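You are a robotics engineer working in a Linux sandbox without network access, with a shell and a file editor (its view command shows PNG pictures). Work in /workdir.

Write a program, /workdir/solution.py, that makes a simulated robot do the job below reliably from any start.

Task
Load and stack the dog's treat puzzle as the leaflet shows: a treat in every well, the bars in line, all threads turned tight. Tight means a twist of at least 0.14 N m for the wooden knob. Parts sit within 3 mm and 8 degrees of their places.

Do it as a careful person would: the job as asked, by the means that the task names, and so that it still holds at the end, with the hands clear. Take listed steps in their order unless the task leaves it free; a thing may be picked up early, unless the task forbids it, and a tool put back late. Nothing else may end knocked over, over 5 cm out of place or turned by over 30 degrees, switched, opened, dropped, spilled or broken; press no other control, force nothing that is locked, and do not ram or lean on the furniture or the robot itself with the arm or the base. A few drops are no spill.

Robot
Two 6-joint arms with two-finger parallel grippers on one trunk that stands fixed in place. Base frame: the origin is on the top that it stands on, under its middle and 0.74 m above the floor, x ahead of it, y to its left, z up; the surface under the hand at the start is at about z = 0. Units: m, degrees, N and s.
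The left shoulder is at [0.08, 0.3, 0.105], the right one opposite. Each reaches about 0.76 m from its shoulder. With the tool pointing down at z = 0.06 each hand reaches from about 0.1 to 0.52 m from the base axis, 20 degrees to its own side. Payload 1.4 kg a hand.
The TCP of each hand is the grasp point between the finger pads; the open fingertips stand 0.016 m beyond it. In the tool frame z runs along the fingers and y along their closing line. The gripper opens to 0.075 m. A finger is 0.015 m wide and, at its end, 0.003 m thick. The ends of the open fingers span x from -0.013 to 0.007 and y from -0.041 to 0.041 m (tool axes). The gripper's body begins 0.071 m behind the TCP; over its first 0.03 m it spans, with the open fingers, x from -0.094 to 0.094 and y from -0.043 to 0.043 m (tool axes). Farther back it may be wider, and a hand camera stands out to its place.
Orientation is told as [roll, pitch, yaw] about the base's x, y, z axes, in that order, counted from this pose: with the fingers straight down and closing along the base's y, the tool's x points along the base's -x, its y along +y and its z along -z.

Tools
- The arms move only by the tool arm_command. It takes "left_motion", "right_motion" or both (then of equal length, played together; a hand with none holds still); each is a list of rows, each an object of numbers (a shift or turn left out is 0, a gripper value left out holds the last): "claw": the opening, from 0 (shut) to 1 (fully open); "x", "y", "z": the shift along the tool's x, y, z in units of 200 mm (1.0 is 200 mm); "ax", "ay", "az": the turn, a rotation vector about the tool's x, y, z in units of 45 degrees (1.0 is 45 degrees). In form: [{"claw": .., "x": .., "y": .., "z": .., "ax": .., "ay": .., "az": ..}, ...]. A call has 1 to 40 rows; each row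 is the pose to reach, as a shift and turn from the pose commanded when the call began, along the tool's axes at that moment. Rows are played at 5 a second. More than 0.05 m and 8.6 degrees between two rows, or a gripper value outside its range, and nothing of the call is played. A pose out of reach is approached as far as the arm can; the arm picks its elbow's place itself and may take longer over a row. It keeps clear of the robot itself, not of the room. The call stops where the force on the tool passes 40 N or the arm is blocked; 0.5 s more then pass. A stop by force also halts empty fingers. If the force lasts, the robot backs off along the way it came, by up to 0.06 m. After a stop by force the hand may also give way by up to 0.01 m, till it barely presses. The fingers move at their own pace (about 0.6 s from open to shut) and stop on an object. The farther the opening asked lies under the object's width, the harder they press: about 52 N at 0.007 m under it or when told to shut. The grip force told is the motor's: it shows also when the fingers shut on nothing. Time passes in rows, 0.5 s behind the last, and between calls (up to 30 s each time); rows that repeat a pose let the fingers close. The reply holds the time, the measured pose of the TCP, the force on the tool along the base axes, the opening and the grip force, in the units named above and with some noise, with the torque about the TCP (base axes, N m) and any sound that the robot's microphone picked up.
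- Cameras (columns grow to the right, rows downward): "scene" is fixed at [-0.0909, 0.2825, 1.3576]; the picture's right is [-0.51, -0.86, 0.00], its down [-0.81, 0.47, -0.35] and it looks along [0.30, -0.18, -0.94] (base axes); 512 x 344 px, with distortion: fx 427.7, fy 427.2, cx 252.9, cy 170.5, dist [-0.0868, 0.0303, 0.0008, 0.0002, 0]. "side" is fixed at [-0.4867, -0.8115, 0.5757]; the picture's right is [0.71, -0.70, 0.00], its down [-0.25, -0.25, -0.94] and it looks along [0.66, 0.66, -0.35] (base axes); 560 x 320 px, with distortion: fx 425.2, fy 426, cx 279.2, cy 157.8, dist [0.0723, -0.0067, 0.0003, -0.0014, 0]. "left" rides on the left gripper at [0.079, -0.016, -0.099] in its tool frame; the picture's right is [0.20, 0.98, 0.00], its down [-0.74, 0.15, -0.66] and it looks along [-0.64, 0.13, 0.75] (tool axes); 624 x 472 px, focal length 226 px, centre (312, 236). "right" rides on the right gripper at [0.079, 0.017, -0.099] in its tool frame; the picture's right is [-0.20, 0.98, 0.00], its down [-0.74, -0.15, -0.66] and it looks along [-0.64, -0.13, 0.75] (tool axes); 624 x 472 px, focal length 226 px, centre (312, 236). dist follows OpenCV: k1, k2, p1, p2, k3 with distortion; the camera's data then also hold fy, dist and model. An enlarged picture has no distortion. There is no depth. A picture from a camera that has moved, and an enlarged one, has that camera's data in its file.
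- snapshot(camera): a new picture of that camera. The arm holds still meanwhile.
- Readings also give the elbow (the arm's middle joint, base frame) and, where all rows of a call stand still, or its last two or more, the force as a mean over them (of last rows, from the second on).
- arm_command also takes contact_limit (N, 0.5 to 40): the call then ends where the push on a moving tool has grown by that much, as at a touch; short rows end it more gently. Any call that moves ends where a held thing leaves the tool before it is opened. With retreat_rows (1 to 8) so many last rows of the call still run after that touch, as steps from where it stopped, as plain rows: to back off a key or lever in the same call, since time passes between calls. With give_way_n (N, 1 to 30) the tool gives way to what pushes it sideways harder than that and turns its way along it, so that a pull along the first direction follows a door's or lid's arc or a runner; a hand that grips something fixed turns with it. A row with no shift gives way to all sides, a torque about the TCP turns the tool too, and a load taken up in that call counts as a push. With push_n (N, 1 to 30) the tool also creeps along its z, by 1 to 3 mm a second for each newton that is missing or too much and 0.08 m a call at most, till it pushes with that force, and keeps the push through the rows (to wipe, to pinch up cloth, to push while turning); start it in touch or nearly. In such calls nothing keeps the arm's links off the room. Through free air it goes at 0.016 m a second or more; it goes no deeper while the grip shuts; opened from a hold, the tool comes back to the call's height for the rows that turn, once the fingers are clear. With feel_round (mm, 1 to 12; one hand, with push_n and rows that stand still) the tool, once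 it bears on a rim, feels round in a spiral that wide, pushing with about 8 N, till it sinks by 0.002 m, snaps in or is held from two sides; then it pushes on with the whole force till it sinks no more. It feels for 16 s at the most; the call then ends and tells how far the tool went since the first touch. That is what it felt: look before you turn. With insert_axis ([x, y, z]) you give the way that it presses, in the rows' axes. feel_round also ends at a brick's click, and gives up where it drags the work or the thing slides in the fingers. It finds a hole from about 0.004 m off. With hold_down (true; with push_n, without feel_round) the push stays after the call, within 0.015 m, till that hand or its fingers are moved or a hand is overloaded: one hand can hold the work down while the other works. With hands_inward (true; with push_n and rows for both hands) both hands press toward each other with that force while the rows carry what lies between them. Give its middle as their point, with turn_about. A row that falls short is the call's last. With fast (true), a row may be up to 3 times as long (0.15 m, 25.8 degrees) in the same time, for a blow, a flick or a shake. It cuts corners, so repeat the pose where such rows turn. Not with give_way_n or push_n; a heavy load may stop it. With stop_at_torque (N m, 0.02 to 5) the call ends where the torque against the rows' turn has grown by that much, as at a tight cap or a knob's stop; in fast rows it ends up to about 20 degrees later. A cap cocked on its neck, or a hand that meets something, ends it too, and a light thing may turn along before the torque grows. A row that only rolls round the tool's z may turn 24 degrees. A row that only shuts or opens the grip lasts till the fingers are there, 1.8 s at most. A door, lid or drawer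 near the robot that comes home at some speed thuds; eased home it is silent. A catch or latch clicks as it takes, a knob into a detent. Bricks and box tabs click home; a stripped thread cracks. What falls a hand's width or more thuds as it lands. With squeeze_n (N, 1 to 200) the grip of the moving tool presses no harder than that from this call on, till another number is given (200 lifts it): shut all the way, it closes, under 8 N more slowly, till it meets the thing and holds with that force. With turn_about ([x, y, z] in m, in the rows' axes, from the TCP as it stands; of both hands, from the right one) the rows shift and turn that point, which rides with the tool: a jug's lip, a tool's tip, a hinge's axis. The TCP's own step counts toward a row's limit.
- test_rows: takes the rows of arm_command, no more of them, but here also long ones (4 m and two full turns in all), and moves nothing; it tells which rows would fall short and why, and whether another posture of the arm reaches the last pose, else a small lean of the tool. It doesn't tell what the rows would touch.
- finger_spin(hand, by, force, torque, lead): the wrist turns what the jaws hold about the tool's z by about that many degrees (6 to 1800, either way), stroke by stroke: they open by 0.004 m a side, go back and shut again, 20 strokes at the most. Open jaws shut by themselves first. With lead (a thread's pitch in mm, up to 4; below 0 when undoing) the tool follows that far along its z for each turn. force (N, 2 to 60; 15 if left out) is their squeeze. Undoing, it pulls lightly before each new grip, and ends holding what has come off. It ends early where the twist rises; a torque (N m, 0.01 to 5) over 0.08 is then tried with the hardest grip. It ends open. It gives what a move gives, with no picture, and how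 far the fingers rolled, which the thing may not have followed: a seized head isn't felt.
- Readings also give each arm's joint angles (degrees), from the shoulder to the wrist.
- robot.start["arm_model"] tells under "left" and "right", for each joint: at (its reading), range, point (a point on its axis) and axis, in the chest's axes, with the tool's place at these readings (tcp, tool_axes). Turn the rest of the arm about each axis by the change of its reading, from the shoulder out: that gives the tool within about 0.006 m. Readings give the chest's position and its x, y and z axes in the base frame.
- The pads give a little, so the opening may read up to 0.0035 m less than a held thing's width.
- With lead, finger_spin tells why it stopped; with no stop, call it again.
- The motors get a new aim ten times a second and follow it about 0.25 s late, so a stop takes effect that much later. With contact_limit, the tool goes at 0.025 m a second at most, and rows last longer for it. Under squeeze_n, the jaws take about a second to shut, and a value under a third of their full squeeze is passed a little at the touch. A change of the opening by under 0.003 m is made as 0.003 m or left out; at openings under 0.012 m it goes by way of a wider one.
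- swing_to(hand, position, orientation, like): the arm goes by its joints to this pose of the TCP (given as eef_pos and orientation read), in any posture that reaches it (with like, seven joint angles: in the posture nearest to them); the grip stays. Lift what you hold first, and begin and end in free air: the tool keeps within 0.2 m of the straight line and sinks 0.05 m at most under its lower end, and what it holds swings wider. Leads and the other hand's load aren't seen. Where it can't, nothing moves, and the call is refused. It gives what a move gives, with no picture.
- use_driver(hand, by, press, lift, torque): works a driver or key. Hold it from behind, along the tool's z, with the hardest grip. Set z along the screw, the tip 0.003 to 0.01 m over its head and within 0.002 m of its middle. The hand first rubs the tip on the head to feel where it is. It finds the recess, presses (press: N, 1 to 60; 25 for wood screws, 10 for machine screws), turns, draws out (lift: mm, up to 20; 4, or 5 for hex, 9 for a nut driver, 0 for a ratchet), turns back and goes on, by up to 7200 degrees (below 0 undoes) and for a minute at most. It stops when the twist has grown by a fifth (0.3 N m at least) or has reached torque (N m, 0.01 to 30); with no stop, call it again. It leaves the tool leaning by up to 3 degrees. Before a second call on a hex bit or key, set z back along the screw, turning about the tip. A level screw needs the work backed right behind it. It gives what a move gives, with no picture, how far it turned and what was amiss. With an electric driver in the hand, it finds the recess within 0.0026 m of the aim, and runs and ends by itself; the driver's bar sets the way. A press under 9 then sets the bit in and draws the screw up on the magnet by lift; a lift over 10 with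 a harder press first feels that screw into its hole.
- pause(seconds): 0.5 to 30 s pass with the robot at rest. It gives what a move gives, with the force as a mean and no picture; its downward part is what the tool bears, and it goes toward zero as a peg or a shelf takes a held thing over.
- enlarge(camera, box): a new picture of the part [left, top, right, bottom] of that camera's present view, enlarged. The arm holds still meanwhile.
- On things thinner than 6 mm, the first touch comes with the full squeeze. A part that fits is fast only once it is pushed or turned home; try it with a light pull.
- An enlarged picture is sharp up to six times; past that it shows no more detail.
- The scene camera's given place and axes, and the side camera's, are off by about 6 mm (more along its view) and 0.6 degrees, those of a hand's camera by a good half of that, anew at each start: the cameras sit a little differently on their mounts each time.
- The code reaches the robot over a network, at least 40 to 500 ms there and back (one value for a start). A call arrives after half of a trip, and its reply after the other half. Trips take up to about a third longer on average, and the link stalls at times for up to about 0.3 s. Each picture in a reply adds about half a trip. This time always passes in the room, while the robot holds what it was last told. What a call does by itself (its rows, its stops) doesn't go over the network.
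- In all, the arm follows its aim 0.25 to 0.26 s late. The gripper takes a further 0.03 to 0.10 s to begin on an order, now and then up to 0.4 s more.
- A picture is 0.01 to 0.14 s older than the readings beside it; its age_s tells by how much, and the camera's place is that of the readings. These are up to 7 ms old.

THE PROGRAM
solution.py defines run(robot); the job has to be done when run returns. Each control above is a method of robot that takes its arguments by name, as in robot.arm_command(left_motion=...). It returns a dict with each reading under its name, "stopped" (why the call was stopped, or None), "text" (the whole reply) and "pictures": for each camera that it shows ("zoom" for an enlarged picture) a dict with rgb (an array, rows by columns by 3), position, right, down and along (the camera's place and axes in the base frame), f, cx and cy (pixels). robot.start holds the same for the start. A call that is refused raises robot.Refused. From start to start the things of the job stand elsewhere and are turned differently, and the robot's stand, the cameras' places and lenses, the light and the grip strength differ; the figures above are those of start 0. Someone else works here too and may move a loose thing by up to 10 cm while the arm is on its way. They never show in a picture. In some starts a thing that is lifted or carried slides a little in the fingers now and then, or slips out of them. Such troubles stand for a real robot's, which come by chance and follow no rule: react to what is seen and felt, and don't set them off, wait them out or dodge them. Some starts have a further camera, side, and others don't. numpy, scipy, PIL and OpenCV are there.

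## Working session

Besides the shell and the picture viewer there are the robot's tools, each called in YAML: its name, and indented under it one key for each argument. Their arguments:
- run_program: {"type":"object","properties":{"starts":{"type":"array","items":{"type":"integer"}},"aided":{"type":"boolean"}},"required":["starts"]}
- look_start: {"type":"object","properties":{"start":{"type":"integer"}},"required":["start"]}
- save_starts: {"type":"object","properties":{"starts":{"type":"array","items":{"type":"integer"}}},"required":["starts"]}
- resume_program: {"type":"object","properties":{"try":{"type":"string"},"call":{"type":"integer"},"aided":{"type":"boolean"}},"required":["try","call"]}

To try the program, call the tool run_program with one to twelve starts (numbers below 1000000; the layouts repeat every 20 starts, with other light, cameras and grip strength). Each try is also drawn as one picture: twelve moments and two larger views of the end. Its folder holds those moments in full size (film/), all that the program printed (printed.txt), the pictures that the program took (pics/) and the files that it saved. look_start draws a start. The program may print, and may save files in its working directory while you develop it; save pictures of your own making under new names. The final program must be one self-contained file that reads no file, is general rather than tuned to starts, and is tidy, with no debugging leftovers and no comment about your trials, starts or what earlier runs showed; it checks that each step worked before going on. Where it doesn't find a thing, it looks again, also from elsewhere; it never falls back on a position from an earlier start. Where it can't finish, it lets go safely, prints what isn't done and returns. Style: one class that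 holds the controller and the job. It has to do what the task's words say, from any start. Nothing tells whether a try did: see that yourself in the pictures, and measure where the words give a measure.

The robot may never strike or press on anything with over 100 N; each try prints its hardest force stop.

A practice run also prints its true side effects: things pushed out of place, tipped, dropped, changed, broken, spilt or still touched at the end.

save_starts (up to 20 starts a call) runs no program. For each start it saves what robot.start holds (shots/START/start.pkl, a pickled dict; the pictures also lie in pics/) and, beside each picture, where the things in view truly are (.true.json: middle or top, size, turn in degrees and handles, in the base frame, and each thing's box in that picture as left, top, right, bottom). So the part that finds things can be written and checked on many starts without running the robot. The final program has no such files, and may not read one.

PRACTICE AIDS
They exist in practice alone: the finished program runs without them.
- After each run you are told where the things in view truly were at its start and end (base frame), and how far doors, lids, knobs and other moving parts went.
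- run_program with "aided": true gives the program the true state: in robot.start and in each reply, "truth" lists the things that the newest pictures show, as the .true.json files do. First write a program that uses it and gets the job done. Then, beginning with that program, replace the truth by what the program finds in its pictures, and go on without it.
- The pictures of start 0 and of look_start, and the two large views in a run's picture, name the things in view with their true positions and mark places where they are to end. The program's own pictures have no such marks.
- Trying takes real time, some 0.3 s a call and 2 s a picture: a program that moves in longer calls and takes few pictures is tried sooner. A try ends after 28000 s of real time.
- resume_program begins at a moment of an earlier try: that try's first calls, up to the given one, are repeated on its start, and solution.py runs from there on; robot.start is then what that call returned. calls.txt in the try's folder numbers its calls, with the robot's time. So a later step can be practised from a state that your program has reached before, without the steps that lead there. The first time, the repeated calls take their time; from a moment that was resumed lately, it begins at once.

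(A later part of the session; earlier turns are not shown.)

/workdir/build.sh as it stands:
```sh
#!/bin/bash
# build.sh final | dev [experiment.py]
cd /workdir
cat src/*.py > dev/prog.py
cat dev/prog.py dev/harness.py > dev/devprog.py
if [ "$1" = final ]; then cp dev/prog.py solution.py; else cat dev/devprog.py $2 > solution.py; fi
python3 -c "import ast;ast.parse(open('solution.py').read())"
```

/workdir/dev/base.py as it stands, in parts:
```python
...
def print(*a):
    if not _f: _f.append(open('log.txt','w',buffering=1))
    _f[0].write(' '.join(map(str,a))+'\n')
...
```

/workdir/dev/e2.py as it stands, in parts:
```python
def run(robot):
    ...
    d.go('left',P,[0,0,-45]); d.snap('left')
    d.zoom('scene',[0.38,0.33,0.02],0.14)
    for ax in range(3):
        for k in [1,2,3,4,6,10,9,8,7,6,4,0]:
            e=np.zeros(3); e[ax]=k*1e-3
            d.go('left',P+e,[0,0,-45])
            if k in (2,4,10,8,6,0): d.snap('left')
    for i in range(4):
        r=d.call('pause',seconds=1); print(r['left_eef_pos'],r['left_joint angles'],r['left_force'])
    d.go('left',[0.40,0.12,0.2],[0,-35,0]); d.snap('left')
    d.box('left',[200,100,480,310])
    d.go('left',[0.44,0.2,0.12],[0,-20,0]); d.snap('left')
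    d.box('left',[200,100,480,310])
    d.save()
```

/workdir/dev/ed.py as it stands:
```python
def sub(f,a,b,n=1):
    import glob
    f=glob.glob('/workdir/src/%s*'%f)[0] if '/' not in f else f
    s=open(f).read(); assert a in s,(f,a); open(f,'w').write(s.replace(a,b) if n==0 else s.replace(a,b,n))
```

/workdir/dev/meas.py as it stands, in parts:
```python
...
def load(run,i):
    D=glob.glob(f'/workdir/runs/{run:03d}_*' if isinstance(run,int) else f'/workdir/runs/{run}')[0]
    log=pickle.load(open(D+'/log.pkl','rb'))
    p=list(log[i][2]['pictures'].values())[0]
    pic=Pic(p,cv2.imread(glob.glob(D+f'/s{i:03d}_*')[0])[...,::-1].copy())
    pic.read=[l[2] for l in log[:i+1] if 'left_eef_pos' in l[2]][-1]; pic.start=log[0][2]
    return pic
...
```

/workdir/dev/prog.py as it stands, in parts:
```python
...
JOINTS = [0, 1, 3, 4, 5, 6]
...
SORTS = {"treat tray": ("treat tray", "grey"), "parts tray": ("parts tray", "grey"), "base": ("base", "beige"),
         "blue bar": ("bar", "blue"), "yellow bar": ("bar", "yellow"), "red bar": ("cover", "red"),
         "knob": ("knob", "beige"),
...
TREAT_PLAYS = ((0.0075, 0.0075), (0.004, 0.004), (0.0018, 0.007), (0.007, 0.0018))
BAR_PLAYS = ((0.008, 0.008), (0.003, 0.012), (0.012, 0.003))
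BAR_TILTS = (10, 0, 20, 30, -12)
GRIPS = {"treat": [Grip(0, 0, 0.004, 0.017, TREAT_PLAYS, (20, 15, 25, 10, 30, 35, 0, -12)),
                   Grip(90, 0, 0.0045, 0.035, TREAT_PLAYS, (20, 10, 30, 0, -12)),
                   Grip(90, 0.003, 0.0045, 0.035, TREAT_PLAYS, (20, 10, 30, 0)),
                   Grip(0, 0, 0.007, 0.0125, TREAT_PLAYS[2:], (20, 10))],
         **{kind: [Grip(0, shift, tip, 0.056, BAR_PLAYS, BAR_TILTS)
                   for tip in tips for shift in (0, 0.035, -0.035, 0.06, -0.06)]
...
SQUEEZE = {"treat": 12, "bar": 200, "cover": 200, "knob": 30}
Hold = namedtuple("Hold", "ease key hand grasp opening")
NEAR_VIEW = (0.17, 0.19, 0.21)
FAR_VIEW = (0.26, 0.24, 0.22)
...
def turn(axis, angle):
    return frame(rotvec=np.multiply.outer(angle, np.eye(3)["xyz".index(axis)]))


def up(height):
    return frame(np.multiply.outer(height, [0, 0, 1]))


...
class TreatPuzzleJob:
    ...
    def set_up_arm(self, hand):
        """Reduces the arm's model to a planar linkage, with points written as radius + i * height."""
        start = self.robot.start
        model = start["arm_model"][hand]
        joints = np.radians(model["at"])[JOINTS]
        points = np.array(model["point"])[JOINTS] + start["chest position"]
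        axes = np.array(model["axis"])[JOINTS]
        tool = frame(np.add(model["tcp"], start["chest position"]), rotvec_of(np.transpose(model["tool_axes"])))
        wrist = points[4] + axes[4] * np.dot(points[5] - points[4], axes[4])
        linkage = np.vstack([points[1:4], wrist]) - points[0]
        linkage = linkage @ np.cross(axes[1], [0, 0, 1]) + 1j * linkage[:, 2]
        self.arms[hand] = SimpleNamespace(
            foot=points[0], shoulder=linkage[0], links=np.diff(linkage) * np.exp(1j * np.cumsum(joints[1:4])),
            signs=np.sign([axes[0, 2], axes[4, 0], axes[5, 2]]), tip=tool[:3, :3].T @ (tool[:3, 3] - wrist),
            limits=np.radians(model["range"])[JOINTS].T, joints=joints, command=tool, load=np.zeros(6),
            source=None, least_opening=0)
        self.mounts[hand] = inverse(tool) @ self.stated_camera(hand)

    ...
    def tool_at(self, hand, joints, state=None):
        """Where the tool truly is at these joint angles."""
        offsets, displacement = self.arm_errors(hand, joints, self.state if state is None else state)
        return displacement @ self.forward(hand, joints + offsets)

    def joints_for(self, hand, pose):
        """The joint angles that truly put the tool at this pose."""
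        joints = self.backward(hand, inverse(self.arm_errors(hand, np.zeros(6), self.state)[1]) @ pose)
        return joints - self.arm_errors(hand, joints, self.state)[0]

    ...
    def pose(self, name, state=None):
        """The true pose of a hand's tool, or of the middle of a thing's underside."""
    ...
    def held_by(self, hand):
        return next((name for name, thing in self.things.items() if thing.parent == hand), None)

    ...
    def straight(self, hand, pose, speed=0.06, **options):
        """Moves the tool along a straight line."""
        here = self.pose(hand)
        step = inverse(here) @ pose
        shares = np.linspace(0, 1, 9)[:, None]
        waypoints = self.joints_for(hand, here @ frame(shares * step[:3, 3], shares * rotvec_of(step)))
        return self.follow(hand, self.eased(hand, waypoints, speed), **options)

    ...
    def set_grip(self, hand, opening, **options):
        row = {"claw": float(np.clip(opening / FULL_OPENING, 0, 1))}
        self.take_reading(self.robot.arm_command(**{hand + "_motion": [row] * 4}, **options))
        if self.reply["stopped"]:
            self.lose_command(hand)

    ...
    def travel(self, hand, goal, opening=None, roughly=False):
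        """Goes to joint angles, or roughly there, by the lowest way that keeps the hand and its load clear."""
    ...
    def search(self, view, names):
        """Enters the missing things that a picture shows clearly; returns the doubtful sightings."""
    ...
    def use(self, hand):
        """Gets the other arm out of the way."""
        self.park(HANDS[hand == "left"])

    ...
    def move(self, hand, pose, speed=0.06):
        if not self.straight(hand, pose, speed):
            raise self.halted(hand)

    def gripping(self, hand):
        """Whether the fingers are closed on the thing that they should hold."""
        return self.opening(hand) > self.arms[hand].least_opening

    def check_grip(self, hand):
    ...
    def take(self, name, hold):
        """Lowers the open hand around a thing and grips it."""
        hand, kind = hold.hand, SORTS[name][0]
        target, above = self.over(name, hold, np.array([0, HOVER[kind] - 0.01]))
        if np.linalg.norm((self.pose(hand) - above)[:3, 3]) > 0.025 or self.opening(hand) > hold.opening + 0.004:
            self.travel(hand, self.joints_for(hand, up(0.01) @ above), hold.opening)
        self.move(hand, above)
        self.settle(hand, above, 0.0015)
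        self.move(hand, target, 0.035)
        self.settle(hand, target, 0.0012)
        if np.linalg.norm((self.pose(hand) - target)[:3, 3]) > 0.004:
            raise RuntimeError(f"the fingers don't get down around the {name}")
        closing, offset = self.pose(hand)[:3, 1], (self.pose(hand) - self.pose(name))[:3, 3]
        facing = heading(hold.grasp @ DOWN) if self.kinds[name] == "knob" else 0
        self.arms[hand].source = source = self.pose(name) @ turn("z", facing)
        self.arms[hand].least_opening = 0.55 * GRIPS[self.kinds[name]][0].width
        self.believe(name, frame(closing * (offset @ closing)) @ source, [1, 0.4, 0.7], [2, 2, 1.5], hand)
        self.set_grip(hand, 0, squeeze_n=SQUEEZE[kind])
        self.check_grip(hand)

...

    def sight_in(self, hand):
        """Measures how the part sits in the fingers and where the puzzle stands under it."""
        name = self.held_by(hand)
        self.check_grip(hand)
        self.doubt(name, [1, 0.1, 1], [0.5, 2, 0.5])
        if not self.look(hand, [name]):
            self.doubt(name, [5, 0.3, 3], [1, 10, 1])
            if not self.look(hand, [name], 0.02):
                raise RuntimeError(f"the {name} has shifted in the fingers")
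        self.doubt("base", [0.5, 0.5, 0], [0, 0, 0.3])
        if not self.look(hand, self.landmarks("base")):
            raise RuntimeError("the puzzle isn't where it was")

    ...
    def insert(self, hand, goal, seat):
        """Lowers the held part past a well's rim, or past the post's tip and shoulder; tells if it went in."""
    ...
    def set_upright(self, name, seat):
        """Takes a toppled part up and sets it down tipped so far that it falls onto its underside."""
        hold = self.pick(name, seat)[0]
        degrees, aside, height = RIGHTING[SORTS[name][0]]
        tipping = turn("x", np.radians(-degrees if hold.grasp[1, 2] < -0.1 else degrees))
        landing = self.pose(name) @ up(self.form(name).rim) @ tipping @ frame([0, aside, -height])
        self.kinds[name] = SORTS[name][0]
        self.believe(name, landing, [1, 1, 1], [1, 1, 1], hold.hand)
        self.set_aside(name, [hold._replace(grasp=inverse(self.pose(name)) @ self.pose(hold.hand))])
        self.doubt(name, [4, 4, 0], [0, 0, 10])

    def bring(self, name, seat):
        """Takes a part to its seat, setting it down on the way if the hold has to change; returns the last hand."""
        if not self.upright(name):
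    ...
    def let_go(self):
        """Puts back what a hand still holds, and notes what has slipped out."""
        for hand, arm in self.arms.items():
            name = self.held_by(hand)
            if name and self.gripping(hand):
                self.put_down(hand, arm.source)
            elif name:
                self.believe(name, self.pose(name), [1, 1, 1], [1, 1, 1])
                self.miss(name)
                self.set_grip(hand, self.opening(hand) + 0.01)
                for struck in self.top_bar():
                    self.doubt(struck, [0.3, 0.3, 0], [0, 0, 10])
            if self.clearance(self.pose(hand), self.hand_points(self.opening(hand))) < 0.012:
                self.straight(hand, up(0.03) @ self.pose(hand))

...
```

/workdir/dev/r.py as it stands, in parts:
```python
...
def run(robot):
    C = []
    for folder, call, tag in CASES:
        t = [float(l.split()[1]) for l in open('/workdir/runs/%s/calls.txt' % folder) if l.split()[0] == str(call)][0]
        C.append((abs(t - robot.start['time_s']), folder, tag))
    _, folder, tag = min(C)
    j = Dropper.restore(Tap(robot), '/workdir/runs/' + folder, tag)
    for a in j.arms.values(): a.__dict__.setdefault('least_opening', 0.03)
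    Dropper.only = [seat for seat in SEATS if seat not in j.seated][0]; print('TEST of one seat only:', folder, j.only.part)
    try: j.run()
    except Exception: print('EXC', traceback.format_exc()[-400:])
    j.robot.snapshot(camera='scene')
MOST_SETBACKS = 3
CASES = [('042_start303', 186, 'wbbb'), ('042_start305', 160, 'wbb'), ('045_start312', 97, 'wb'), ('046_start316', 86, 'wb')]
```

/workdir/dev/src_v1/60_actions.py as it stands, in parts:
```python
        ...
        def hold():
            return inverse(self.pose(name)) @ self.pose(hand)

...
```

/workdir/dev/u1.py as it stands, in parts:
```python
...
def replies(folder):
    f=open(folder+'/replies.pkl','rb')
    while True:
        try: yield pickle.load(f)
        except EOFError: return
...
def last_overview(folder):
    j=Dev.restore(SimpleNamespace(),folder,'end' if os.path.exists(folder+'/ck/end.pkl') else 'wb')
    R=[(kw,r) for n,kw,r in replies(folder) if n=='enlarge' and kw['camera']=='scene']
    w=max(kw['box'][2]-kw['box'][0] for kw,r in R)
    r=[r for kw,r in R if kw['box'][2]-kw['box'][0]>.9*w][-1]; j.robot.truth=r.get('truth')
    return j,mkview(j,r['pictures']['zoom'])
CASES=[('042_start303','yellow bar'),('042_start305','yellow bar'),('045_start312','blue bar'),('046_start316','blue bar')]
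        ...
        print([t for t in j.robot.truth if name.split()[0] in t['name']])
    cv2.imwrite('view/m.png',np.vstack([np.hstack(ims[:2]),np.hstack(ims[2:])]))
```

```bash
cd /workdir && for s in 303 312 316 300 304 308; do echo "#### $s"; sed -n '/DROP yellow/,$p' runs/058_start$s/log.txt | grep -E "yellow|TROUBLE" | grep -v "^>" | sed 's/  */ /g; s/\[ /[/g; s/yellow bar//; s/moved \[[^]]*\]//' | cut -c1-130 | sed -n 3,20p; done
```

```text
#### 303
 enter  bar scene 0.98 [338. 188. 0.] [0. -10.]vs truth [-127. -192. -4.] yaw 80.0 tilt 0
 see 247 s  251 q=0.37 [333.6 181. 12.3] [22.1 -10.3]  vs truth [-130.5 -194.9 7.5] yaw 79.7 tilt 0
 see 247 s  220 q=0.41 [335.7 185.6 6.7] [9.5 -10.3]  vs truth [-128.8 -192.7 2.6] yaw 79.7 tilt 0
 see 247 s  220 q=0.40 [336.7 184.4 3.3] [9.6 -10.2]  vs truth [-127.9 -193.8 -0.8] yaw 79.8 tilt 0
 see 247 s  252 q=0.47 [337.1 187.1 2.6] [1.1 -10.3]  vs truth [-127.8 -192.7 -1.4] yaw 79.7 tilt 0
 see 247 s  252 q=0.47 [336.4 187.6 4.9] [1.3 -10.4]  vs truth [-128.4 -192.3 0.9] yaw 79.6 tilt 0
 see 247 s  252 q=0.26 [336. 193.3 9.5] [5.5 -10.5]  vs truth [-128.8 -187.7 5.4] yaw 79.5 tilt 0
 see 247 s  251 q=0.22 [336.2 196.8 11.4] [11.2 -10.5]  vs truth [-128.9 -185.3 7.2] yaw 79.5 tilt 0
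 see 247 s  251 q=0.46 [337.1 187.1 2.5] [1.1 -10.3]  vs truth [-127.8 -192.8 -1.5] yaw 79.7 tilt 0
 plan  1.04 left ease 0.96 turn 0/0 tilt 20 op 0.072 1.1s
 plan  1.04 left ease 0.96 turn 0/0 tilt 20 op 0.072 1.0s
 plan  1.04 left ease 0.96 turn 0/0 tilt 20 op 0.072 0.6s
 see 249 l  180 q=0.48 [337.8 187.2 0.1] [0.4 -10.3]  vs truth [-127.2 -192.9 -3.9] yaw 79.7 tilt 0
 see 251 l  215 q=0.49 [336.8 187. 0.6] [0.5 -10.3]  vs truth [-128.1 -193. -3.4] yaw 79.7 tilt 0
= TROUBLE the  isn't where it should be @ 251 ['fill', 'fill', 'bring', 'pick', 'approach', 'lose']
 enter  bar scene 0.98 [340. 188. 0.] [0. -10.]vs truth [-125. -192. -4.] yaw 80.0 tilt 0
 see 258 s  252 q=0.39 [333.8 181.7 12.5] [20.9 -10.6]  vs truth [-130.3 -194.5 7.8] yaw 79.4 tilt 0
 see 258 s  220 q=0.39 [335.5 185.9 7.7] [9.8 -10.5]  vs truth [-129. -192.4 3.5] yaw 79.5 tilt 0
#### 312
 enter  bar scene 0.92 [236. 72. 0.] [0. -176.]vs truth [-1. 1. -7.] yaw -2.0 tilt 168
 see 166 s  251 q=0.28 [232.5 83. 13.9] [21.8 -174.8]  vs truth [-3.7 8. 6.1] yaw -0.8 tilt 168
 see 166 s  248 q=0.54 [234.3 77.1 8.9] [13.2 -174.4]  vs truth [-2.6 3.6 1.6] yaw -0.4 tilt 168
 see 166 s  248 q=0.55 [234.7 77. 7.1] [13.1 -174.3]  vs truth [-2.3 3.5 -0.2] yaw -0.3 tilt 168
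 see 166 s  245 q=0.53 [235.1 76.6 5.1] [12.9 -174.1]  vs truth [-2. 3.2 -2.2] yaw -0.1 tilt 168
 see 166 s  249 q=0.26 [234.8 70.8 9.3] [16.4 -174.5]  vs truth [-2.6 2.9 1.9] yaw -0.5 tilt 168
 see 166 s  247 q=0.33 [234.7 71.3 11.1] [11.9 -174.4]  vs truth [-2.6 2.6 3.9] yaw -0.4 tilt 168
 see 166 s  248 q=0.37 [236.2 61.4 17.4] [34.9 -174.1]  vs truth [-1.9 -3.4 8.4] yaw -0.1 tilt 168
 see 166 s  245 q=0.53 [235.1 76.6 5. ] [12.9 -174.1]  vs truth [-2. 3.2 -2.3] yaw -0.1 tilt 168
 plan  0.98 right ease 0.89 turn 0/0 tilt 20 op 0.072 0.6s
 plan  0.98 right ease 0.89 turn 0/0 tilt 20 op 0.072 0.9s
 plan  0.98 right ease 0.89 turn 0/0 tilt 20 op 0.072 0.6s
 see 168 r  215 q=0.53 [235.4 78.2 7.4] [13. -174.4]  vs truth [-1.6 4.7 0.1] yaw -0.4 tilt 168
 see 170 r  243 q=0.53 [234.9 77.6 6.9] [11.8 -174.4]  vs truth [-2.1 4.3 -0.4] yaw -0.4 tilt 168
= TROUBLE the  isn't where it should be @ 170 ['fill', 'fill', 'bring', 'pick', 'approach', 'lose']
 enter  bar scene 0.91 [232. 72. 0.] [0. -172.]vs truth [-5. 1. -7.] yaw 2.0 tilt 168
 see 177 s  249 q=0.29 [233.5 83. 14.7] [20.2 -174.1]  vs truth [-3.5 8.2 7. ] yaw -0.1 tilt 168
 see 177 s  248 q=0.54 [234.2 77.4 8.5] [13.3 -174.2]  vs truth [-2.8 3.8 1.2] yaw -0.2 tilt 168
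#### 316
 enter  bar scene 0.91 [225.9 171. 8. ] [10.2 19.7]vs truth [-1. -5. -1.2] yaw 2.7 tilt 170
 see 182 s  252 q=0.37 [222.8 164. 23.7] [12.2 17.5]  vs truth [-4.6 -7.7 14.5] yaw 0.5 tilt 170
 see 182 s  252 q=0.38 [222.4 170.1 22. ] [1.1 17.4]  vs truth [-4.7 -4.1 13. ] yaw 0.4 tilt 170
 see 182 s  220 q=0.42 [223.9 171.1 17. ] [1.7 17.4]  vs truth [-3.3 -3.2 8. ] yaw 0.4 tilt 170
 see 182 s  250 q=0.55 [226. 175.4 7.8] [11.6 17.3]  vs truth [-1. -0.8 -1.5] yaw 0.3 tilt 170
 see 182 s  251 q=0.55 [225.8 175. 9. ] [11.5 17.3]  vs truth [-1.2 -1.2 -0.3] yaw 0.3 tilt 170
 see 182 s  251 q=0.37 [222.8 176.8 16.8] [17.8 17.4]  vs truth [-3.6 -0.5 7.3] yaw 0.4 tilt 170
 see 182 s  252 q=0.31 [218.6 177.6 28.5] [41.9 17.2]  vs truth [-6.9 -3.6 16.7] yaw 0.2 tilt 170
 see 182 s  250 q=0.55 [226. 175.4 7.8] [11.6 17.3]  vs truth [-1. -0.8 -1.5] yaw 0.3 tilt 170
 plan  1.05 left ease 0.96 turn 0/0 tilt 0 op 0.072 1.2s
 plan  1.05 left ease 0.96 turn 0/0 tilt 0 op 0.072 1.6s
 plan  1.05 left ease 0.96 turn 0/0 tilt 0 op 0.072 1.3s
 see 184 l  220 q=0.50 [224.7 175.3 9.4] [9.8 17.3]  vs truth [-2.3 -0.5 0.2] yaw 0.3 tilt 170
 see 186 l  244 q=0.52 [224.9 175.3 9.2] [10.7 17.3]  vs truth [-2.1 -0.7 -0. ] yaw 0.3 tilt 170
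= TROUBLE the  isn't where it should be @ 186 ['fill', 'fill', 'bring', 'pick', 'approach', 'lose']
 enter  bar scene 0.92 [223.9 171. 8. ] [10.2 19.7]vs truth [-3. -5. -1.2] yaw 2.7 tilt 170
 see 193 s  252 q=0.38 [222.7 163.7 23.8] [12.1 17.5]  vs truth [-4.8 -8.1 14.5] yaw 0.5 tilt 170
 see 193 s  252 q=0.37 [222.3 169.9 21.9] [1.2 17.4]  vs truth [-4.8 -4.3 12.9] yaw 0.4 tilt 170
#### 300
 enter  bar scene 0.95 [262. 158. 0.] [0. -108.]vs truth [-1. 3. 0.] yaw 0.0 tilt 180
 see 292 s  252 q=0.29 [253.1 158.5 17.7] [14.4 -108. ]  vs truth [-7.3 2.8 17.4] yaw -0.0 tilt 180
 see 292 s  251 q=0.50 [257.6 158. 11.4] [3.1 -108.1]  vs truth [-4.9 3.4 11.3] yaw -0.1 tilt 180
 see 292 s  251 q=0.51 [259.2 158.1 7.7] [2.6 -108. ]  vs truth [-3.4 3.4 7.7] yaw -0.0 tilt 180
 see 292 s  248 q=0.55 [262. 158.1 1.4] [0.7 -107.5]  vs truth [-0.9 3.1 1.4] yaw 0.5 tilt 180
 see 292 s  250 q=0.41 [265.1 156. 8.9] [19.9 -108.3]  vs truth [-1.3 2.6 8.2] yaw -0.3 tilt 180
 see 292 s  251 q=0.20 [262.8 155.9 13.3] [21.8 -107.6]  vs truth [-3.8 2.9 12.5] yaw 0.4 tilt 180
 see 292 s  247 q=0.28 [263.3 157.5 15.8] [28.8 -107.6]  vs truth [-4.7 4.2 14.5] yaw 0.4 tilt 180
 see 292 s  248 q=0.55 [262.2 158.1 0.9] [0.5 -107.4]  vs truth [-0.7 3.1 0.9] yaw 0.6 tilt 180
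 plan  0.98 left ease 0.90 turn 0/0 tilt -12 op 0.072 0.5s
 plan  0.98 left ease 0.90 turn 0/0 tilt -12 op 0.072 0.5s
 plan  0.98 left ease 0.90 turn 0/0 tilt -12 op 0.072 0.5s
 see 294 l  203 q=0.48 [262.4 160.4 0.2] [0.6 -107.5]  vs truth [-0.5 5.3 0.2] yaw 0.5 tilt 180
 see 296 l  227 q=0.55 [261.8 158.5 -0.7] [0.3 -107.3]  vs truth [-1.2 3.5 -0.7] yaw 0.7 tilt 180
= TROUBLE the  isn't where it should be @ 296 ['fill', 'fill', 'bring', 'pick', 'approach', 'lose']
 enter  bar scene 0.96 [262. 158. 0.] [0. -108.]vs truth [-1. 3. -0.] yaw 0.0 tilt 180
 see 303 s  252 q=0.29 [249.5 161.9 11.8] [17.2 -107.6]  vs truth [-10.3 6. 11.3] yaw 0.4 tilt 180
 see 303 s  251 q=0.49 [257.5 158.1 11.5] [3. -108.1]  vs truth [-5. 3.4 11.4] yaw -0.1 tilt 180
#### 304
 enter  toppled bar scene 0.70 [335.6 163.1 0. ] [0. 174.6]vs truth [-0.4 2.1 -17. ] yaw 0.6 tilt 46
 enter  bar scene 0.66 [332.7 173. 14.8] [27.4 179.3]vs truth [-2.8 17. -3.4] yaw 5.3 tilt 46
 see 194 l  249 q=0.99 [332.5 159.9 20.2] [46. 174.2]  vs truth [-2.6 6.8 -0.1] yaw 0.2 tilt 46
 enter  toppled bar scene 0.70 [335.6 163.1 0. ] [0. 174.6]vs truth [-0.4 2.1 -17. ] yaw 0.6 tilt 46
 see 194 l  249 q=0.35 [337.6 182.1 2.4] [37.9 172.8]  vs truth [0.4 14.5 -16.9] yaw -1.2 tilt 46
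 enter  bar scene 0.45 [336.5 170.9 15.2] [28.1 179.3]vs truth [1. 15.1 -3.1] yaw 5.3 tilt 46
 see 194 l  249 q=0.99 [333. 159.7 20.3] [46. 174.2]  vs truth [-2.2 6.5 -0.1] yaw 0.2 tilt 46
 enter  bar scene 0.48 [336. 174. 0.] [0. 178.]vs truth [0. 13. -17.] yaw 4.0 tilt 46
 see 194 l  183 q=0.42 [334.9 169.3 1.8] [6.6 174.3]  vs truth [-1.8 7.3 -15.3] yaw 0.3 tilt 46
 enter  bar scene 0.66 [332.7 173. 14.8] [27.4 179.3]vs truth [-2.8 17. -3.4] yaw 5.3 tilt 46
 see 194 l  242 q=0.43 [325.6 179.5 22.6] [1.7 -179.9]  vs truth [-10.7 18.6 5.6] yaw 6.1 tilt 46
 see 194 l  244 q=0.40 [325.1 180.2 23.1] [0.6 -179.9]  vs truth [-10.8 19.2 6.1] yaw 6.1 tilt 46
 see 194 l  206 q=0.36 [325.9 180.1 21.9] [3. -179.8]  vs truth [-10.5 19.5 4.9] yaw 6.2 tilt 46
 see 194 l  249 q=0.99 [332.5 159.9 20.2] [46. 174.2]  vs truth [-2.6 6.8 -0.2] yaw 0.2 tilt 46
 see 194 l  249 q=0.99 [332.1 162.3 20.1] [45.9 174.3]  vs truth [-3.1 9.1 -0.2] yaw 0.3 tilt 46
 see 194 l  249 q=0.99 [331.9 161.9 20. ] [46. 174.2]  vs truth [-3.2 8.7 -0.3] yaw 0.2 tilt 46
 see 194 l  249 q=0.99 [332.2 160.1 20.1] [46.1 174.1]  vs truth [-2.9 7. -0.2] yaw 0.1 tilt 46
 see 194 l  249 q=0.99 [332.5 159.9 20.3] [46. 174.2]  vs truth [-2.6 6.8 -0.1] yaw 0.2 tilt 46
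#### 308
 enter  bar scene 1.26 [238. 168. 0.] [0. -2.]vs truth [1. -4. 0.] yaw -1.0 tilt 0
 see 205 s  214 q=0.52 [233.8 158.8 12.9] [16.8 -1.5]  vs truth [-2.7 -10.1 12.4] yaw -0.5 tilt 0
 see 205 s  252 q=0.96 [235.6 166.3 9.1] [2.9 -1.5]  vs truth [-1.2 -5.2 9.1] yaw -0.5 tilt 0
 see 205 s  251 q=0.97 [237.4 168. 3.6] [0.6 -1.7]  vs truth [0.5 -3.9 3.6] yaw -0.7 tilt 0
 see 205 s  252 q=0.94 [237.5 167.3 3.3] [2.1 -1.7]  vs truth [0.5 -4.3 3.3] yaw -0.7 tilt 0
 see 205 s  251 q=0.97 [237.6 168.1 3. ] [0.1 -1.7]  vs truth [0.6 -3.9 3. ] yaw -0.7 tilt 0
 see 205 s  252 q=0.63 [236. 174.5 11.8] [20.3 -1.7]  vs truth [-1.2 -1.3 11.2] yaw -0.7 tilt 0
 see 205 s  251 q=0.61 [235.5 174.8 14.2] [21.3 -1.8]  vs truth [-1.7 -1.2 13.5] yaw -0.8 tilt 0
 see 205 s  251 q=0.97 [237.7 168.1 2.9] [0.1 -1.7]  vs truth [0.7 -3.9 2.9] yaw -0.7 tilt 0
 plan  -1.34 left ease -1.08 turn 0/0 tilt 0 op 0.071 left ease 0.96 turn 0/0 tilt 0 op 0.061 0.9s
 plan  -1.34 left ease -1.08 turn 0/0 tilt 0 op 0.071 left ease 0.96 turn 0/0 tilt 0 op 0.061 0.9s
 see 207 l  244 q=0.96 [238.6 168.4 0.1] [0.2 -1.8]  vs truth [1.5 -3.6 0.1] yaw -0.8 tilt 0
 plan  -1.53 left ease -1.26 turn 0/0 tilt 10 op 0.071 left ease 0.96 turn 0/0 tilt 0 op 0.061 0.8s
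= TROUBLE no hold suits the  @ 207 ['fill', 'fill', 'bring', 'pick']
 enter  bar scene 1.26 [238. 168. 0.] [0. -2.]vs truth [1. -4. 0.] yaw -1.0 tilt 0
 see 214 s  214 q=0.52 [234.2 158.7 12.8] [16.4 -1.6]  vs truth [-2.4 -10.2 12.3] yaw -0.6 tilt 0
 see 214 s  252 q=0.96 [235.8 166.1 8.9] [2.8 -1.6]  vs truth [-1. -5.4 8.9] yaw -0.6 tilt 0
 see 214 s  251 q=0.97 [237.6 167.7 3.5] [0.7 -1.7]  vs truth [0.6 -4.2 3.5] yaw -0.7 tilt 0
```

```bash
cd /workdir && cat > dev/u6.py <<'EOF'
import glob,re
for f in sorted(glob.glob('runs/0*/log.txt')):
    L=open(f).read().splitlines(); name=None
    for i,l in enumerate(L):
        if l.startswith('> take'): name=l[7:].split('@')[0]; g=None
        if l.startswith('  mv'): last=re.search(r'\[(.*?)\]',l).group(1); n=l.split()[3]
        if l.startswith('  grip') and ' 0 ->' in l: g=last
        if 'left the tool' in l and l.startswith('   !!'):
            m=L[i+1]
            if m.startswith('  mv'):
                a,b=[[float(x) for x in s.split()] for s in re.findall(r'\[(.*?)\]',m)[:2]]; g0=[float(x) for x in g.split()]
                p=[x+y for x,y in zip(a,b)]
                print(f[5:-8],name,'row',re.search(r'row (\d+)',l).group(1),'of',m.split()[3],'from start %.0f'%((p[0]-g0[0])**2+(p[1]-g0[1])**2)**.5,'to goal %.0f'%(b[0]**2+b[1]**2)**.5,'z %.0f'%p[2])
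EOF
python3 dev/u6.py; grep -h "left the tool" runs/0{27,31,36,41}_*/printed.txt | cut -c1-80 | sort | uniq -c; sed -n '/DROP yellow/,$p' runs/058_start304/log.txt | grep -E "TROUBLE|enter yellow" | sed -n 11,16p | cut -c1-150
```

```text
019_start0 beige treat 1  row 6 of 5 from start 1 to goal 0 z 48
023_start3 brown treat 1  row 6 of 5 from start 1 to goal 0 z 49
023_start4 beige treat 1  row 8 of 23 from start 64 to goal 229 z 150
024_start21 brown treat 2  row 6 of 5 from start 1 to goal 0 z 48
024_start26 green treat 2  row 8 of 11 from start 87 to goal 42 z 115
024_start30 red bar  row 6 of 5 from start 0 to goal 0 z 48
024_start30 red bar  row 8 of 19 from start 104 to goal 251 z 110
025_start16 yellow bar  row 6 of 5 from start 1 to goal 0 z 50
025_start39 blue bar  row 5 of 24 from start 2 to goal 359 z 129
028_start103 beige treat 1  row 8 of 17 from start 115 to goal 172 z 85
030_start114 blue bar  row 5 of 19 from start 2 to goal 286 z 134
030_start114 green treat 2  row 6 of 25 from start 13 to goal 185 z 110
033_start115 beige treat 1  row 5 of 15 from start 7 to goal 129 z 140
037_start212 red bar  row 6 of 13 from start 90 to goal 125 z 89
038_start103 yellow bar  row 7 of 9 from start 106 to goal 17 z 123
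038_start103 yellow bar  row 6 of 5 from start 1 to goal 1 z 48
038_start114 beige treat 1  row 10 of 16 from start 173 to goal 132 z 70
038_start16 blue bar  row 5 of 5 from start 52 to goal 13 z 82
039_start107 red bar  row 6 of 5 from start 1 to goal 0 z 48
040_start120 brown treat 2  row 17 of 34 from start 113 to goal 98 z 52
040_start139 brown treat 2  row 8 of 20 from start 79 to goal 182 z 94
040_start139 red bar  row 5 of 5 from start 0 to goal 1 z 48
040_start139 red bar  row 6 of 5 from start 1 to goal 1 z 50
040_start202 green treat 2  row 6 of 5 from start 1 to goal 0 z 44
042_start307 blue bar  row 7 of 37 from start 55 to goal 250 z 82
042_start312 blue bar  row 6 of 5 from start 3 to goal 2 z 51
055_start303 yellow bar  row 6 of 5 from start 0 to goal 0 z 81
058_start300 beige treat 1  row 7 of 16 from start 114 to goal 178 z 81
058_start303 brown treat 1  row 8 of 23 from start 37 to goal 152 z 100
058_start304 beige treat 2  row 7 of 24 from start 64 to goal 266 z 76
058_start304 yellow bar  row 5 of 23 from start 8 to goal 203 z 147
058_start313 blue bar  row 5 of 16 from start 2 to goal 211 z 124
      1 Setback: the left arm didn't finish its move (stopped in row 12 (left hand): the
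      1 Setback: the left arm didn't finish its move (stopped in row 21 (left hand): the
      1 Setback: the left arm didn't finish its move (stopped in row 7 (left hand): the 
      1 Setback: the left arm was stopped (stopped in row 5 (left hand): the held thing 
      2 Setback: the left arm was stopped (stopped in row 6 (left hand): the held thing 
      1 Setback: the left arm was stopped on its way (stopped in row 20 (left hand): the
      1 Setback: the left arm was stopped on its way (stopped in row 6 (left hand): the 
      1 Setback: the left arm was stopped on its way (stopped in row 7 (left hand): the 
      1 Setback: the right arm didn't finish its move (stopped in row 5 (right hand): th
      1 Setback: the right arm didn't finish its move (stopped in row 6 (right hand): th
      1 Setback: the right arm was stopped on its way (stopped in row 14 (right hand): t
      1 Setback: the right arm was stopped on its way (stopped in row 4 (right hand): th
      1 Setback: the right arm was stopped on its way (stopped in row 6 (right hand): th
      1 Setback: the right arm was stopped on its way (stopped in row 7 (right hand): th
  enter yellow bar bar scene 0.91 [351.4 188.5   7. ] [ 16.8 178.1]vs truth [-0.6 -0.7 -1.4] yaw -1.9 tilt 162
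= TROUBLE the yellow bar isn't where it should be @ 230 ['fill', 'fill', 'bring', 'pick', 'approach', 'lose']
  enter yellow bar bar scene 0.92 [349.4 188.5   7. ] [ 16.8 178.1]vs truth [-2.6 -0.7 -1.4] yaw -1.9 tilt 162
= TROUBLE the yellow bar isn't where it should be @ 243 ['fill', 'fill', 'bring', 'pick', 'approach', 'lose']
  enter yellow bar bar scene 0.91 [351.4 188.5   7. ] [ 16.8 178.1]vs truth [-0.6 -0.7 -1.4] yaw -1.9 tilt 162
= TROUBLE the yellow bar isn't where it should be @ 256 ['fill', 'fill', 'bring', 'pick', 'approach', 'lose']
```

```bash
cd /workdir && sed -n "/green treat 2 isn't where/,\$p" runs/058_start305/log.txt | grep -E "green|TROUBLE" | grep -v "^>" | sed 's/  */ /g; s/\[ /[/g; s/moved \[[^]]*\]//' | cut -c1-130 | awk '/TROUBLE/{n=0} n++<7' | head -50; grep -B12 "green treat 2 isn't where" runs/058_start305/log.txt | sed 's/  */ /g' | cut -c1-150
```

```text
= TROUBLE the green treat 2 isn't where it should be @ 287 ['fill', 'fill', 'true_up', 'true_up', 'inspect', 'lose']
 enter green treat 2 treat scene 0.96 False
 enter green treat 2 treat scene 0.91 False
 enter green treat 2 treat scene 0.85 False
 enter green treat 2 treat left 0.48 False
 enter green treat 2 toppled treat left 0.51 [320.8 29.2 0. ] [0. -30.]vs truth [79.8 -22.8 -113.5] yaw 30.0 tilt 17
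 enter green treat 2 toppled treat left 0.51 [320.8 29.2 0. ] [0. -30.]vs truth [-28.2 -32.8 -52.5] yaw 15.0 tilt 17
= TROUBLE the green treat can't be found @ 326 ['fill', 'fill']
 enter green treat 2 treat scene 0.95 False
 enter green treat 2 treat scene 0.93 False
 enter green treat 2 treat scene 0.84 False
 enter green treat 2 treat left 0.47 False
 enter green treat 2 toppled treat left 0.48 [320. 26.8 0. ] [0. -30.]vs truth [80. -24.2 -112.5] yaw 30.0 tilt 17
 enter green treat 2 toppled treat left 0.48 [320. 26.8 0. ] [0. -30.]vs truth [-30. -34.2 -51.5] yaw 15.0 tilt 16
= TROUBLE the green treat can't be found @ 365 ['fill', 'fill']
 enter green treat 2 treat scene 0.96 False
 enter green treat 2 treat scene 0.93 False
 enter green treat 2 treat scene 0.85 False
 enter green treat 2 treat left 0.47 False
 enter green treat 2 toppled treat left 0.49 [319.2 28.4 0. ] [0. -30.]vs truth [78.2 -23.6 -111.5] yaw 30.0 tilt 17
 enter green treat 2 toppled treat left 0.49 [319.2 28.4 0. ] [0. -30.]vs truth [-30.8 -32.6 -50.5] yaw 15.0 tilt 16
= TROUBLE the green treat can't be found @ 404 ['fill', 'fill']
 enter green treat 2 treat scene 0.96 False
 enter green treat 2 treat scene 0.91 False
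 enter green treat 2 treat scene 0.83 False
 enter green treat 2 treat left 0.52 False
= TROUBLE the green treat can't be found @ 441 ['fill', 'fill']
 enter green treat 2 treat scene 0.96 False
 enter green treat 2 treat scene 0.93 False
 enter green treat 2 treat scene 0.90 [433.6 90.8 0. ] [0. -20.]vs truth [1.6 -0.2 -0.5] yaw 1.0 tilt 0
 enter green treat 2 treat scene 0.72 [432.8 91.6 0. ] [0. -20.]vs truth [0.8 0.6 -0.5] yaw 1.0 tilt 0
 see 459 l green treat 2 102 q=0.89 [433.6 91.6 -0. ] [0. -21.3]  vs truth [1.6 0.6 -0.5] yaw -0.3 tilt 0
 enter green treat 2 treat scene 0.87 [433.6 91.6 0. ] [0. -20.]vs truth [1.6 0.6 -0.5] yaw 1.0 tilt 0
= TROUBLE drop @ 490 ['fill', 'fill', 'bring', 'place', 'place', 'travel', 'follow']
 see 279 l yellow bar 96 q=0.95 [249.2 140.9 49.9] [ 0.1 155.9] moved [ 0.1 -0.1 0. ] vs truth [ 1.2 -0.1 -0.1] yaw -0.1 tilt 0
 mv 280 l 4 [309.8 113.5 101.5] err [0.2 0.1 0.1] [ 0. -0. -0.] F [-2.3, 3.6, -3.1] op 0.0152
 mv 281 l 8 T [309.8 113.5 78.5] err [-0.4 -0.4 -0.7] [0. 0.1 0.2] F [0.2, 1.1, 1.6] op 0.0152
 mv 282 l 4 T [309.8 113.5 72. ] err [-0.6 -0.1 3.9] [0.1 0.1 0.1] F [0.6, -1.0, 3.9] op 0.0152
 grip 283 l 0.023 -> 0.0233 0.0
 mv 284 l 5 [309.3 113.3 103.2] err [-1.3 0.2 -0.3] [ 0.2 0.3 -0.1] F [-1.0, -0.6, -1.9] op 0.0233
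> inspect left green treat 2 @ 284 t 653.9
 mv 285 l 6 [325.2 122.3 109.3] err [-0.8 -0.2 -0.3] [ 0.2 0.1 -0.1] F [-4.2, 2.0, -3.1] op 0.0747
 see 286 l green treat 2 90 q=0.38 [309.5 107.5 55. ] [ 0.1 -21.3] moved [-1.6 -7.2 0.5] vs truth [-30.5 -39.5 -33.5] yaw 14.7 tilt 18
 see 286 l yellow bar 111 q=0.84 [249. 141.1 49.8] [ 0.2 155.9] moved [-0.6 0.6 -0.1] vs truth [ 1. 0.1 -0.2] yaw -0.1 tilt 0
 see 287 l green treat 2 100 q=0.34 [310.1 114.6 54.3] [ 8. 36.2] moved [-0.4 1.3 -0.3] vs truth [-29.5 -33.2 -34.2] yaw 72.2 tilt 18
 see 287 l yellow bar 111 q=0.84 [248.9 141.1 49.8] [ 0.1 155.9] moved [-0. 0. -0.1] vs truth [ 1. 0.1 -0.2] yaw -0.1 tilt 0
= TROUBLE the green treat 2 isn't where it should be @ 287 ['fill', 'fill', 'true_up', 'true_up', 'inspect', 'lose']
```

```bash
cd /workdir && python3 - <<'EOF'
import sys; sys.path.insert(0,'dev')
from u1 import *
ims=[]
for i,(n,kw,r) in enumerate(replies('runs/058_start305')):
    if n=='enlarge' and kw['camera']=='left' and 276<i<326:
        ims.append((i,kw['box'],cv2.imdecode(r['pictures']['zoom']['rgb'],1)[...,::-1]))
print([(i,b) for i,b,_ in ims])
cv2.imwrite('view/m.png',np.hstack([ims[0][2],ims[-1][2]]))
import glob,re
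v=[]
for f in glob.glob('runs/0[345]*/log.txt'):
    name=''
    for l in open(f):
        if l.startswith('> take'): name=l
        if l.startswith('  mv'): op=float(l.split()[-1])
        if 'treat' in name and l.startswith('  grip') and ' 0 ->' not in l and .009<op<.02: v.append(op); name=''
print(len(v),np.percentile(v,[0,1,5,25,50,75,95,100])*1e3)
EOF
./A 058_305 268 279 | grep -v see
```

```text
[(278, [211, 134, 419, 291]), (279, [0, 0, 624, 472]), (286, [73, 0, 410, 255]), (287, [72, 0, 412, 258]), (305, [137, 56, 447, 291]), (307, [139, 59, 446, 291]), (309, [140, 59, 448, 292]), (311, [185, 98, 393, 255]), (313, [111, 39, 473, 313]), (315, [135, 56, 444, 289]), (317, [139, 58, 445, 290])]
430 [ 9.6 12.5 14.4 15.6 16.  16.5 17.9 18.6]
 mv 268 l 9 T [320. -12.4 17.9] err [0.3 -0.6 3.4] [-0.4 -0.2 0.1] F [0.0, -1.0, 1.3] op 0.0337
 grip 269 l 0.0397 -> 0.0396 0.0
 mv 270 l 5 [320.1 -12.7 49.9] err [-1.6 1.1 -2.1] [0.2 0.1 -0.1] F [0.0, 0.4, -2.1] op 0.0396
> pick green treat 2 @ 270 t 624.6
 plan green treat 2 0.82 left ease 0.76 turn 0/0 tilt 20 op 0.032 0.3s
 plan green treat 2 0.82 left ease 0.76 turn 0/0 tilt 20 op 0.032 0.3s
> approach green treat 2 @ 270 t 624.6
 mv 271 l 18 [317.8 -10.8 50.1] err [-0.7 -0.4 0.4] [0.1 0. -0.2] F [1.6, -1.8, -0.3] op 0.0337
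> take green treat 2 @ 272 t 629.8
 mv 273 l 3 [317.5 -12.3 40.1] err [-0.7 1.3 -1.7] [0.4 0.3 0. ] F [0.5, 0.1, 0.8] op 0.0337
 mv 274 l 5 [317.4 -12.3 20.1] err [-0.6 0.1 0.1] [-0. 0. -0.] F [0.9, -0.6, 1.4] op 0.0337
 grip 275 l 0 -> 0.0159 8.1
 mv 276 l 5 [316.6 -12.1 44.3] err [-0.6 0.1 -0.4] [0.1 0. -0.1] F [-0.5, 0.9, -1.7] op 0.0159
> place left @ 276 t 638.8
 mv 277 l 12 [315.8 131.7 105.8] err [0.7 -1.2 1.4] [0. -0.2 0.2] F [1.7, -3.0, 0.9] op 0.0152
```

View /workdir/view/m.png

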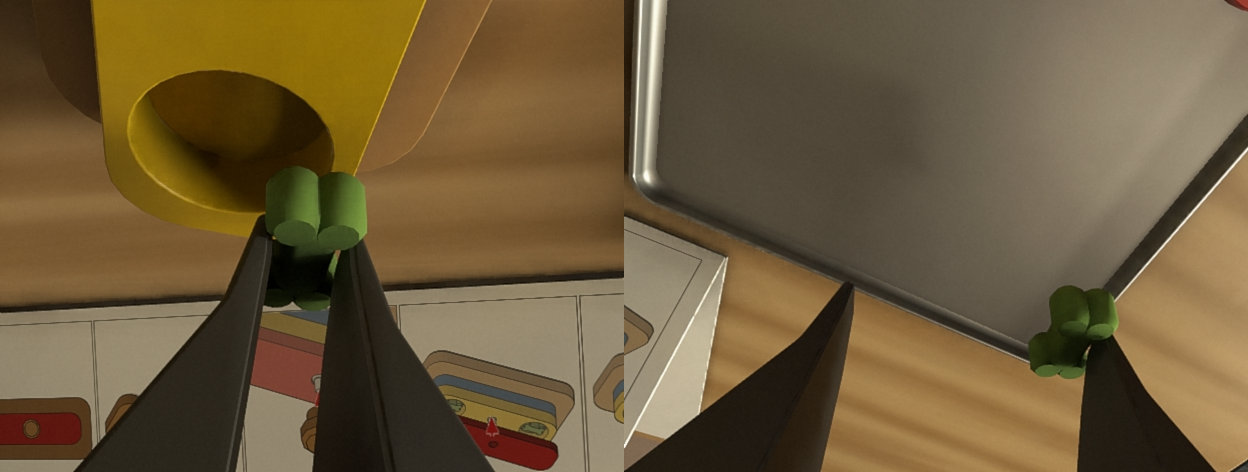

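```bash
cd /workdir && python3 - <<'EOF'
import sys; sys.path.insert(0,'dev')
from ed import sub
sub('00','BAR_PLAYS = ((0.008, 0.008), (0.003, 0.012), (0.012, 0.003))','BAR_PLAYS = ((0.008, 0.008), (0.003, 0.012), (0.012, 0.003), (0.001, 0.012), (0.012, 0.001))')
sub('10','source=None, least_opening=0)','taking=None)')
sub('60','self.arms[hand].least_opening\n','self.arms[hand].taking.least_opening\n')
sub('60','''        self.arms[hand].source = source = self.pose(name) @ turn("z", facing)
        self.arms[hand].least_opening = 0.55 * GRIPS[self.kinds[name]][0].width
''','''        source = self.pose(name) @ turn("z", facing)
        self.arms[hand].taking = Taking(name, source, target, hold.opening, 0.55 * GRIPS[self.kinds[name]][0].width)
''')
sub('00','''NEAR_VIEW =''','''# What a hand took last: the part, its pose and the tool's then, the opening, and the opening under which it is gone.
Taking = namedtuple("Taking", "name source tool opening least_opening")
NEAR_VIEW =''')
sub('70','arm.source)','arm.taking.source)')
sub('70','''[0, 0, 10])
''','''[0, 0, 10])
            elif arm.taking and arm.taking.name in self.missing and "treat" in arm.taking.name:
                self.shed(hand)
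''')
sub('60','''    def sight_in(self, hand):''','''    def shed(self, hand):
        """A treat may cling to a finger by its lobes: feels for it, and presses it off where it came from."""
        taking = self.arms[hand].taking
        self.set_grip(hand, 0, squeeze_n=SQUEEZE["treat"] / 2)
        if self.gripping(hand):
            self.use(hand)
            self.travel(hand, self.joints_for(hand, up(0.03) @ taking.tool))
            self.move(hand, up(0.002) @ taking.tool)
            self.set_grip(hand, taking.opening)
            self.straight(hand, up(-0.008) @ taking.tool, 0.02, touching=True)
            self.move(hand, up(0.03) @ taking.tool)

    def sight_in(self, hand):''')
s=open('dev/r.py').read()
s=s.replace("    for a in j.arms.values(): a.__dict__.setdefault('least_opening', 0.03)\n","""    for h, a in j.arms.items():
        if not hasattr(a, 'taking'):
            a.taking = Taking(j.held_by(h) or 'x', a.source, None, 0.0337, getattr(a, 'least_opening', .03))
            if (folder, h) == ('058_start305', 'left'): a.taking = a.taking._replace(name='green treat 2', tool=j.tool_at(h, np.radians(Q274)[JOINTS]))
""")
sys.path.insert(0,'dev'); import pickle
f=open('runs/058_start305/replies.pkl','rb')
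for i in range(275): n,kw,r=pickle.load(f)
s=s[:s.index('CASES = [')]+"Q274 = %r\nCASES = [('058_start305', 287, 'wbbbb'), ('058_start308', %s, 'wbbb')]\n"%(r['left_joint angles'],[l.split()[-1] for l in open('runs/058_start308/log.txt') if 'checkpoint w' in l][3])
open('dev/r.py','w').write(s)
EOF
tail -2 dev/r.py; grep "checkpoint w" runs/058_start305/log.txt | head -6; ./build.sh dev dev/r.py
```

```text
Q274 = [54.0, 24.9, 0.0, 95.8, 44.3, 105.9, 52.6]
CASES = [('058_start305', 287, 'wbbbb'), ('058_start308', 197, 'wbbb')]
== checkpoint w call 0
== checkpoint w call 14
== checkpoint w call 105
== checkpoint w call 200
== checkpoint w call 287
== checkpoint w call 326
```

resume_program:
  try: "058_start305"
  call: 287
  aided: true

```text
start 305: the program ran to its end; ended at 658 s after 1 calls; force stops 0; side effects: dp treat2a is still touched; picture: runs/059_start305/film.png
truly, at the start (base frame, m): treat puzzle base middle [0.324, 0.09, 0.049], turned -24.0 degrees; beige dog treat middle [0.382, -0.107, 0.011], turned 12.0 degrees; beige dog treat middle [0.236, -0.233, 0.011], turned 155.0 degrees; blue treat bar middle [0.33, 0.38, 0.015], turned -90.0 degrees; brown dog treat middle [0.327, -0.242, 0.011], turned -159.0 degrees; brown dog treat middle [0.302, -0.167, 0.011], turned 81.0 degrees; yellow treat bar middle [0.415, 0.38, 0.015], turned -90.0 degrees; green dog treat middle [0.319, -0.076, 0.011], turned -164.0 degrees; green dog treat middle [0.259, -0.145, 0.011], turned -7.0 degrees; red cover bar middle [0.245, 0.38, 0.011], turned -90.0 degrees; wooden knob middle [0.398, -0.166, 0.02], turned 85.0 degrees; puzzle parts tray middle [0.33, 0.38, 0.007], turned -90.0 degrees; dog treat tray middle [0.316, -0.159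, 0.007], turned -95.0 degrees; leaflet middle [0.58, 0.09, 0.133], turned -90.0 degrees
truly, at the end (base frame, m): treat puzzle base middle [0.248, 0.141, 0.049], turned -24.0 degrees; beige dog treat middle [0.186, 0.171, 0.018], turned 156.0 degrees; beige dog treat middle [0.309, 0.114, 0.018], turned -24.0 degrees; blue treat bar middle [0.247, 0.142, 0.039], turned 156.0 degrees; brown dog treat middle [0.31, 0.113, 0.04], turned 155.0 degrees; brown dog treat middle [0.185, 0.169, 0.04], turned 155.0 degrees; yellow treat bar middle [0.248, 0.141, 0.061], turned 156.0 degrees; green dog treat middle [0.34, 0.147, 0.095], turned 144.0 degrees; green dog treat middle [0.185, 0.169, 0.062], turned -24.0 degrees; red cover bar middle [0.245, 0.381, 0.011], turned -90.0 degrees; wooden knob middle [0.398, -0.166, 0.02], turned 85.0 degrees; leaflet middle [0.58, 0.09, 0.133], turned -90.0 degrees; puzzle parts tray middle [0.33, 0.381, 0.007], turned -90.0 degrees; dog treat tray middle [0.316, -0.159, 0.007], turned -95.0 degrees
TEST of one seat only: 058_start305 green treat
EXC on.py", line 1594, in run
    self.work()
    ~~~~~~~~~^^
  File "solution.py", line 1686, in work
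    s.checkpoint('w')
    ~~~~~~~~~~~~^^^^^
  File "solution.py", line 1695, in checkpoint
    pickle.dump((d, s.robot.n, extra), open(f, 'wb'))
    ~~~~~~~~~~~^^^^^^^^^^^^^^^^^^^^^^^^^^^^^^^^^^^^^^
_pickle.PicklingError: Can't pickle <class '<run_path>.Taking'>: import of module '<run_path>' failed
```

```bash
cd /workdir && python3 - <<'EOF'
import sys; sys.path.insert(0,'dev')
from ed import sub
sub('00','''# What a hand took last: the part, its pose and the tool's then, the opening, and the opening under which it is gone.
Taking = namedtuple("Taking", "name source tool opening least_opening")
''','')
sub('60','''Taking(name, source, target, hold.opening, 0.55 * GRIPS[self.kinds[name]][0].width)
''','''SimpleNamespace(name=name, source=source, tool=target, opening=hold.opening,
                                                 least_opening=0.55 * GRIPS[self.kinds[name]][0].width)
''')
sub('dev/r.py',"Taking(j.held_by(h) or 'x', a.source, None, 0.0337, getattr(a, 'least_opening', .03))","SimpleNamespace(name=j.held_by(h) or 'x', source=a.source, tool=None, opening=0.0337, least_opening=getattr(a, 'least_opening', .03))")
sub('dev/r.py',"a.taking = a.taking._replace(","a.taking.__dict__.update(")
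EOF
./build.sh dev dev/r.py
```

```text
(no output)
```

resume_program:
  try: "058_start305"
  call: 287
  aided: true

```text
start 305: the program ran to its end; ended at 769 s after 46 calls; force stops 0; side effects: none; picture: runs/060_start305/film.png
truly, at the start (base frame, m): treat puzzle base middle [0.324, 0.09, 0.049], turned -24.0 degrees; beige dog treat middle [0.382, -0.107, 0.011], turned 12.0 degrees; beige dog treat middle [0.236, -0.233, 0.011], turned 155.0 degrees; blue treat bar middle [0.33, 0.38, 0.015], turned -90.0 degrees; brown dog treat middle [0.327, -0.242, 0.011], turned -159.0 degrees; brown dog treat middle [0.302, -0.167, 0.011], turned 81.0 degrees; yellow treat bar middle [0.415, 0.38, 0.015], turned -90.0 degrees; green dog treat middle [0.319, -0.076, 0.011], turned -164.0 degrees; green dog treat middle [0.259, -0.145, 0.011], turned -7.0 degrees; red cover bar middle [0.245, 0.38, 0.011], turned -90.0 degrees; wooden knob middle [0.398, -0.166, 0.02], turned 85.0 degrees; puzzle parts tray middle [0.33, 0.38, 0.007], turned -90.0 degrees; dog treat tray middle [0.316, -0.159, 0.007], turned -95.0 degrees; leaflet middle [0.58, 0.09, 0.133], turned -90.0 degrees
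truly, at the end (base frame, m): treat puzzle base middle [0.248, 0.141, 0.049], turned -24.0 degrees; blue treat bar middle [0.247, 0.142, 0.039], turned 156.0 degrees; yellow treat bar middle [0.248, 0.141, 0.061], turned 156.0 degrees; green dog treat middle [0.311, 0.113, 0.062], turned 155.0 degrees; green dog treat middle [0.185, 0.169, 0.062], turned -24.0 degrees; red cover bar middle [0.245, 0.381, 0.011], turned -90.0 degrees; wooden knob middle [0.398, -0.166, 0.02], turned 85.0 degrees; puzzle parts tray middle [0.33, 0.381, 0.007], turned -90.0 degrees
TEST of one seat only: 058_start305 green treat
The puzzle is loaded, in line and tight.
```

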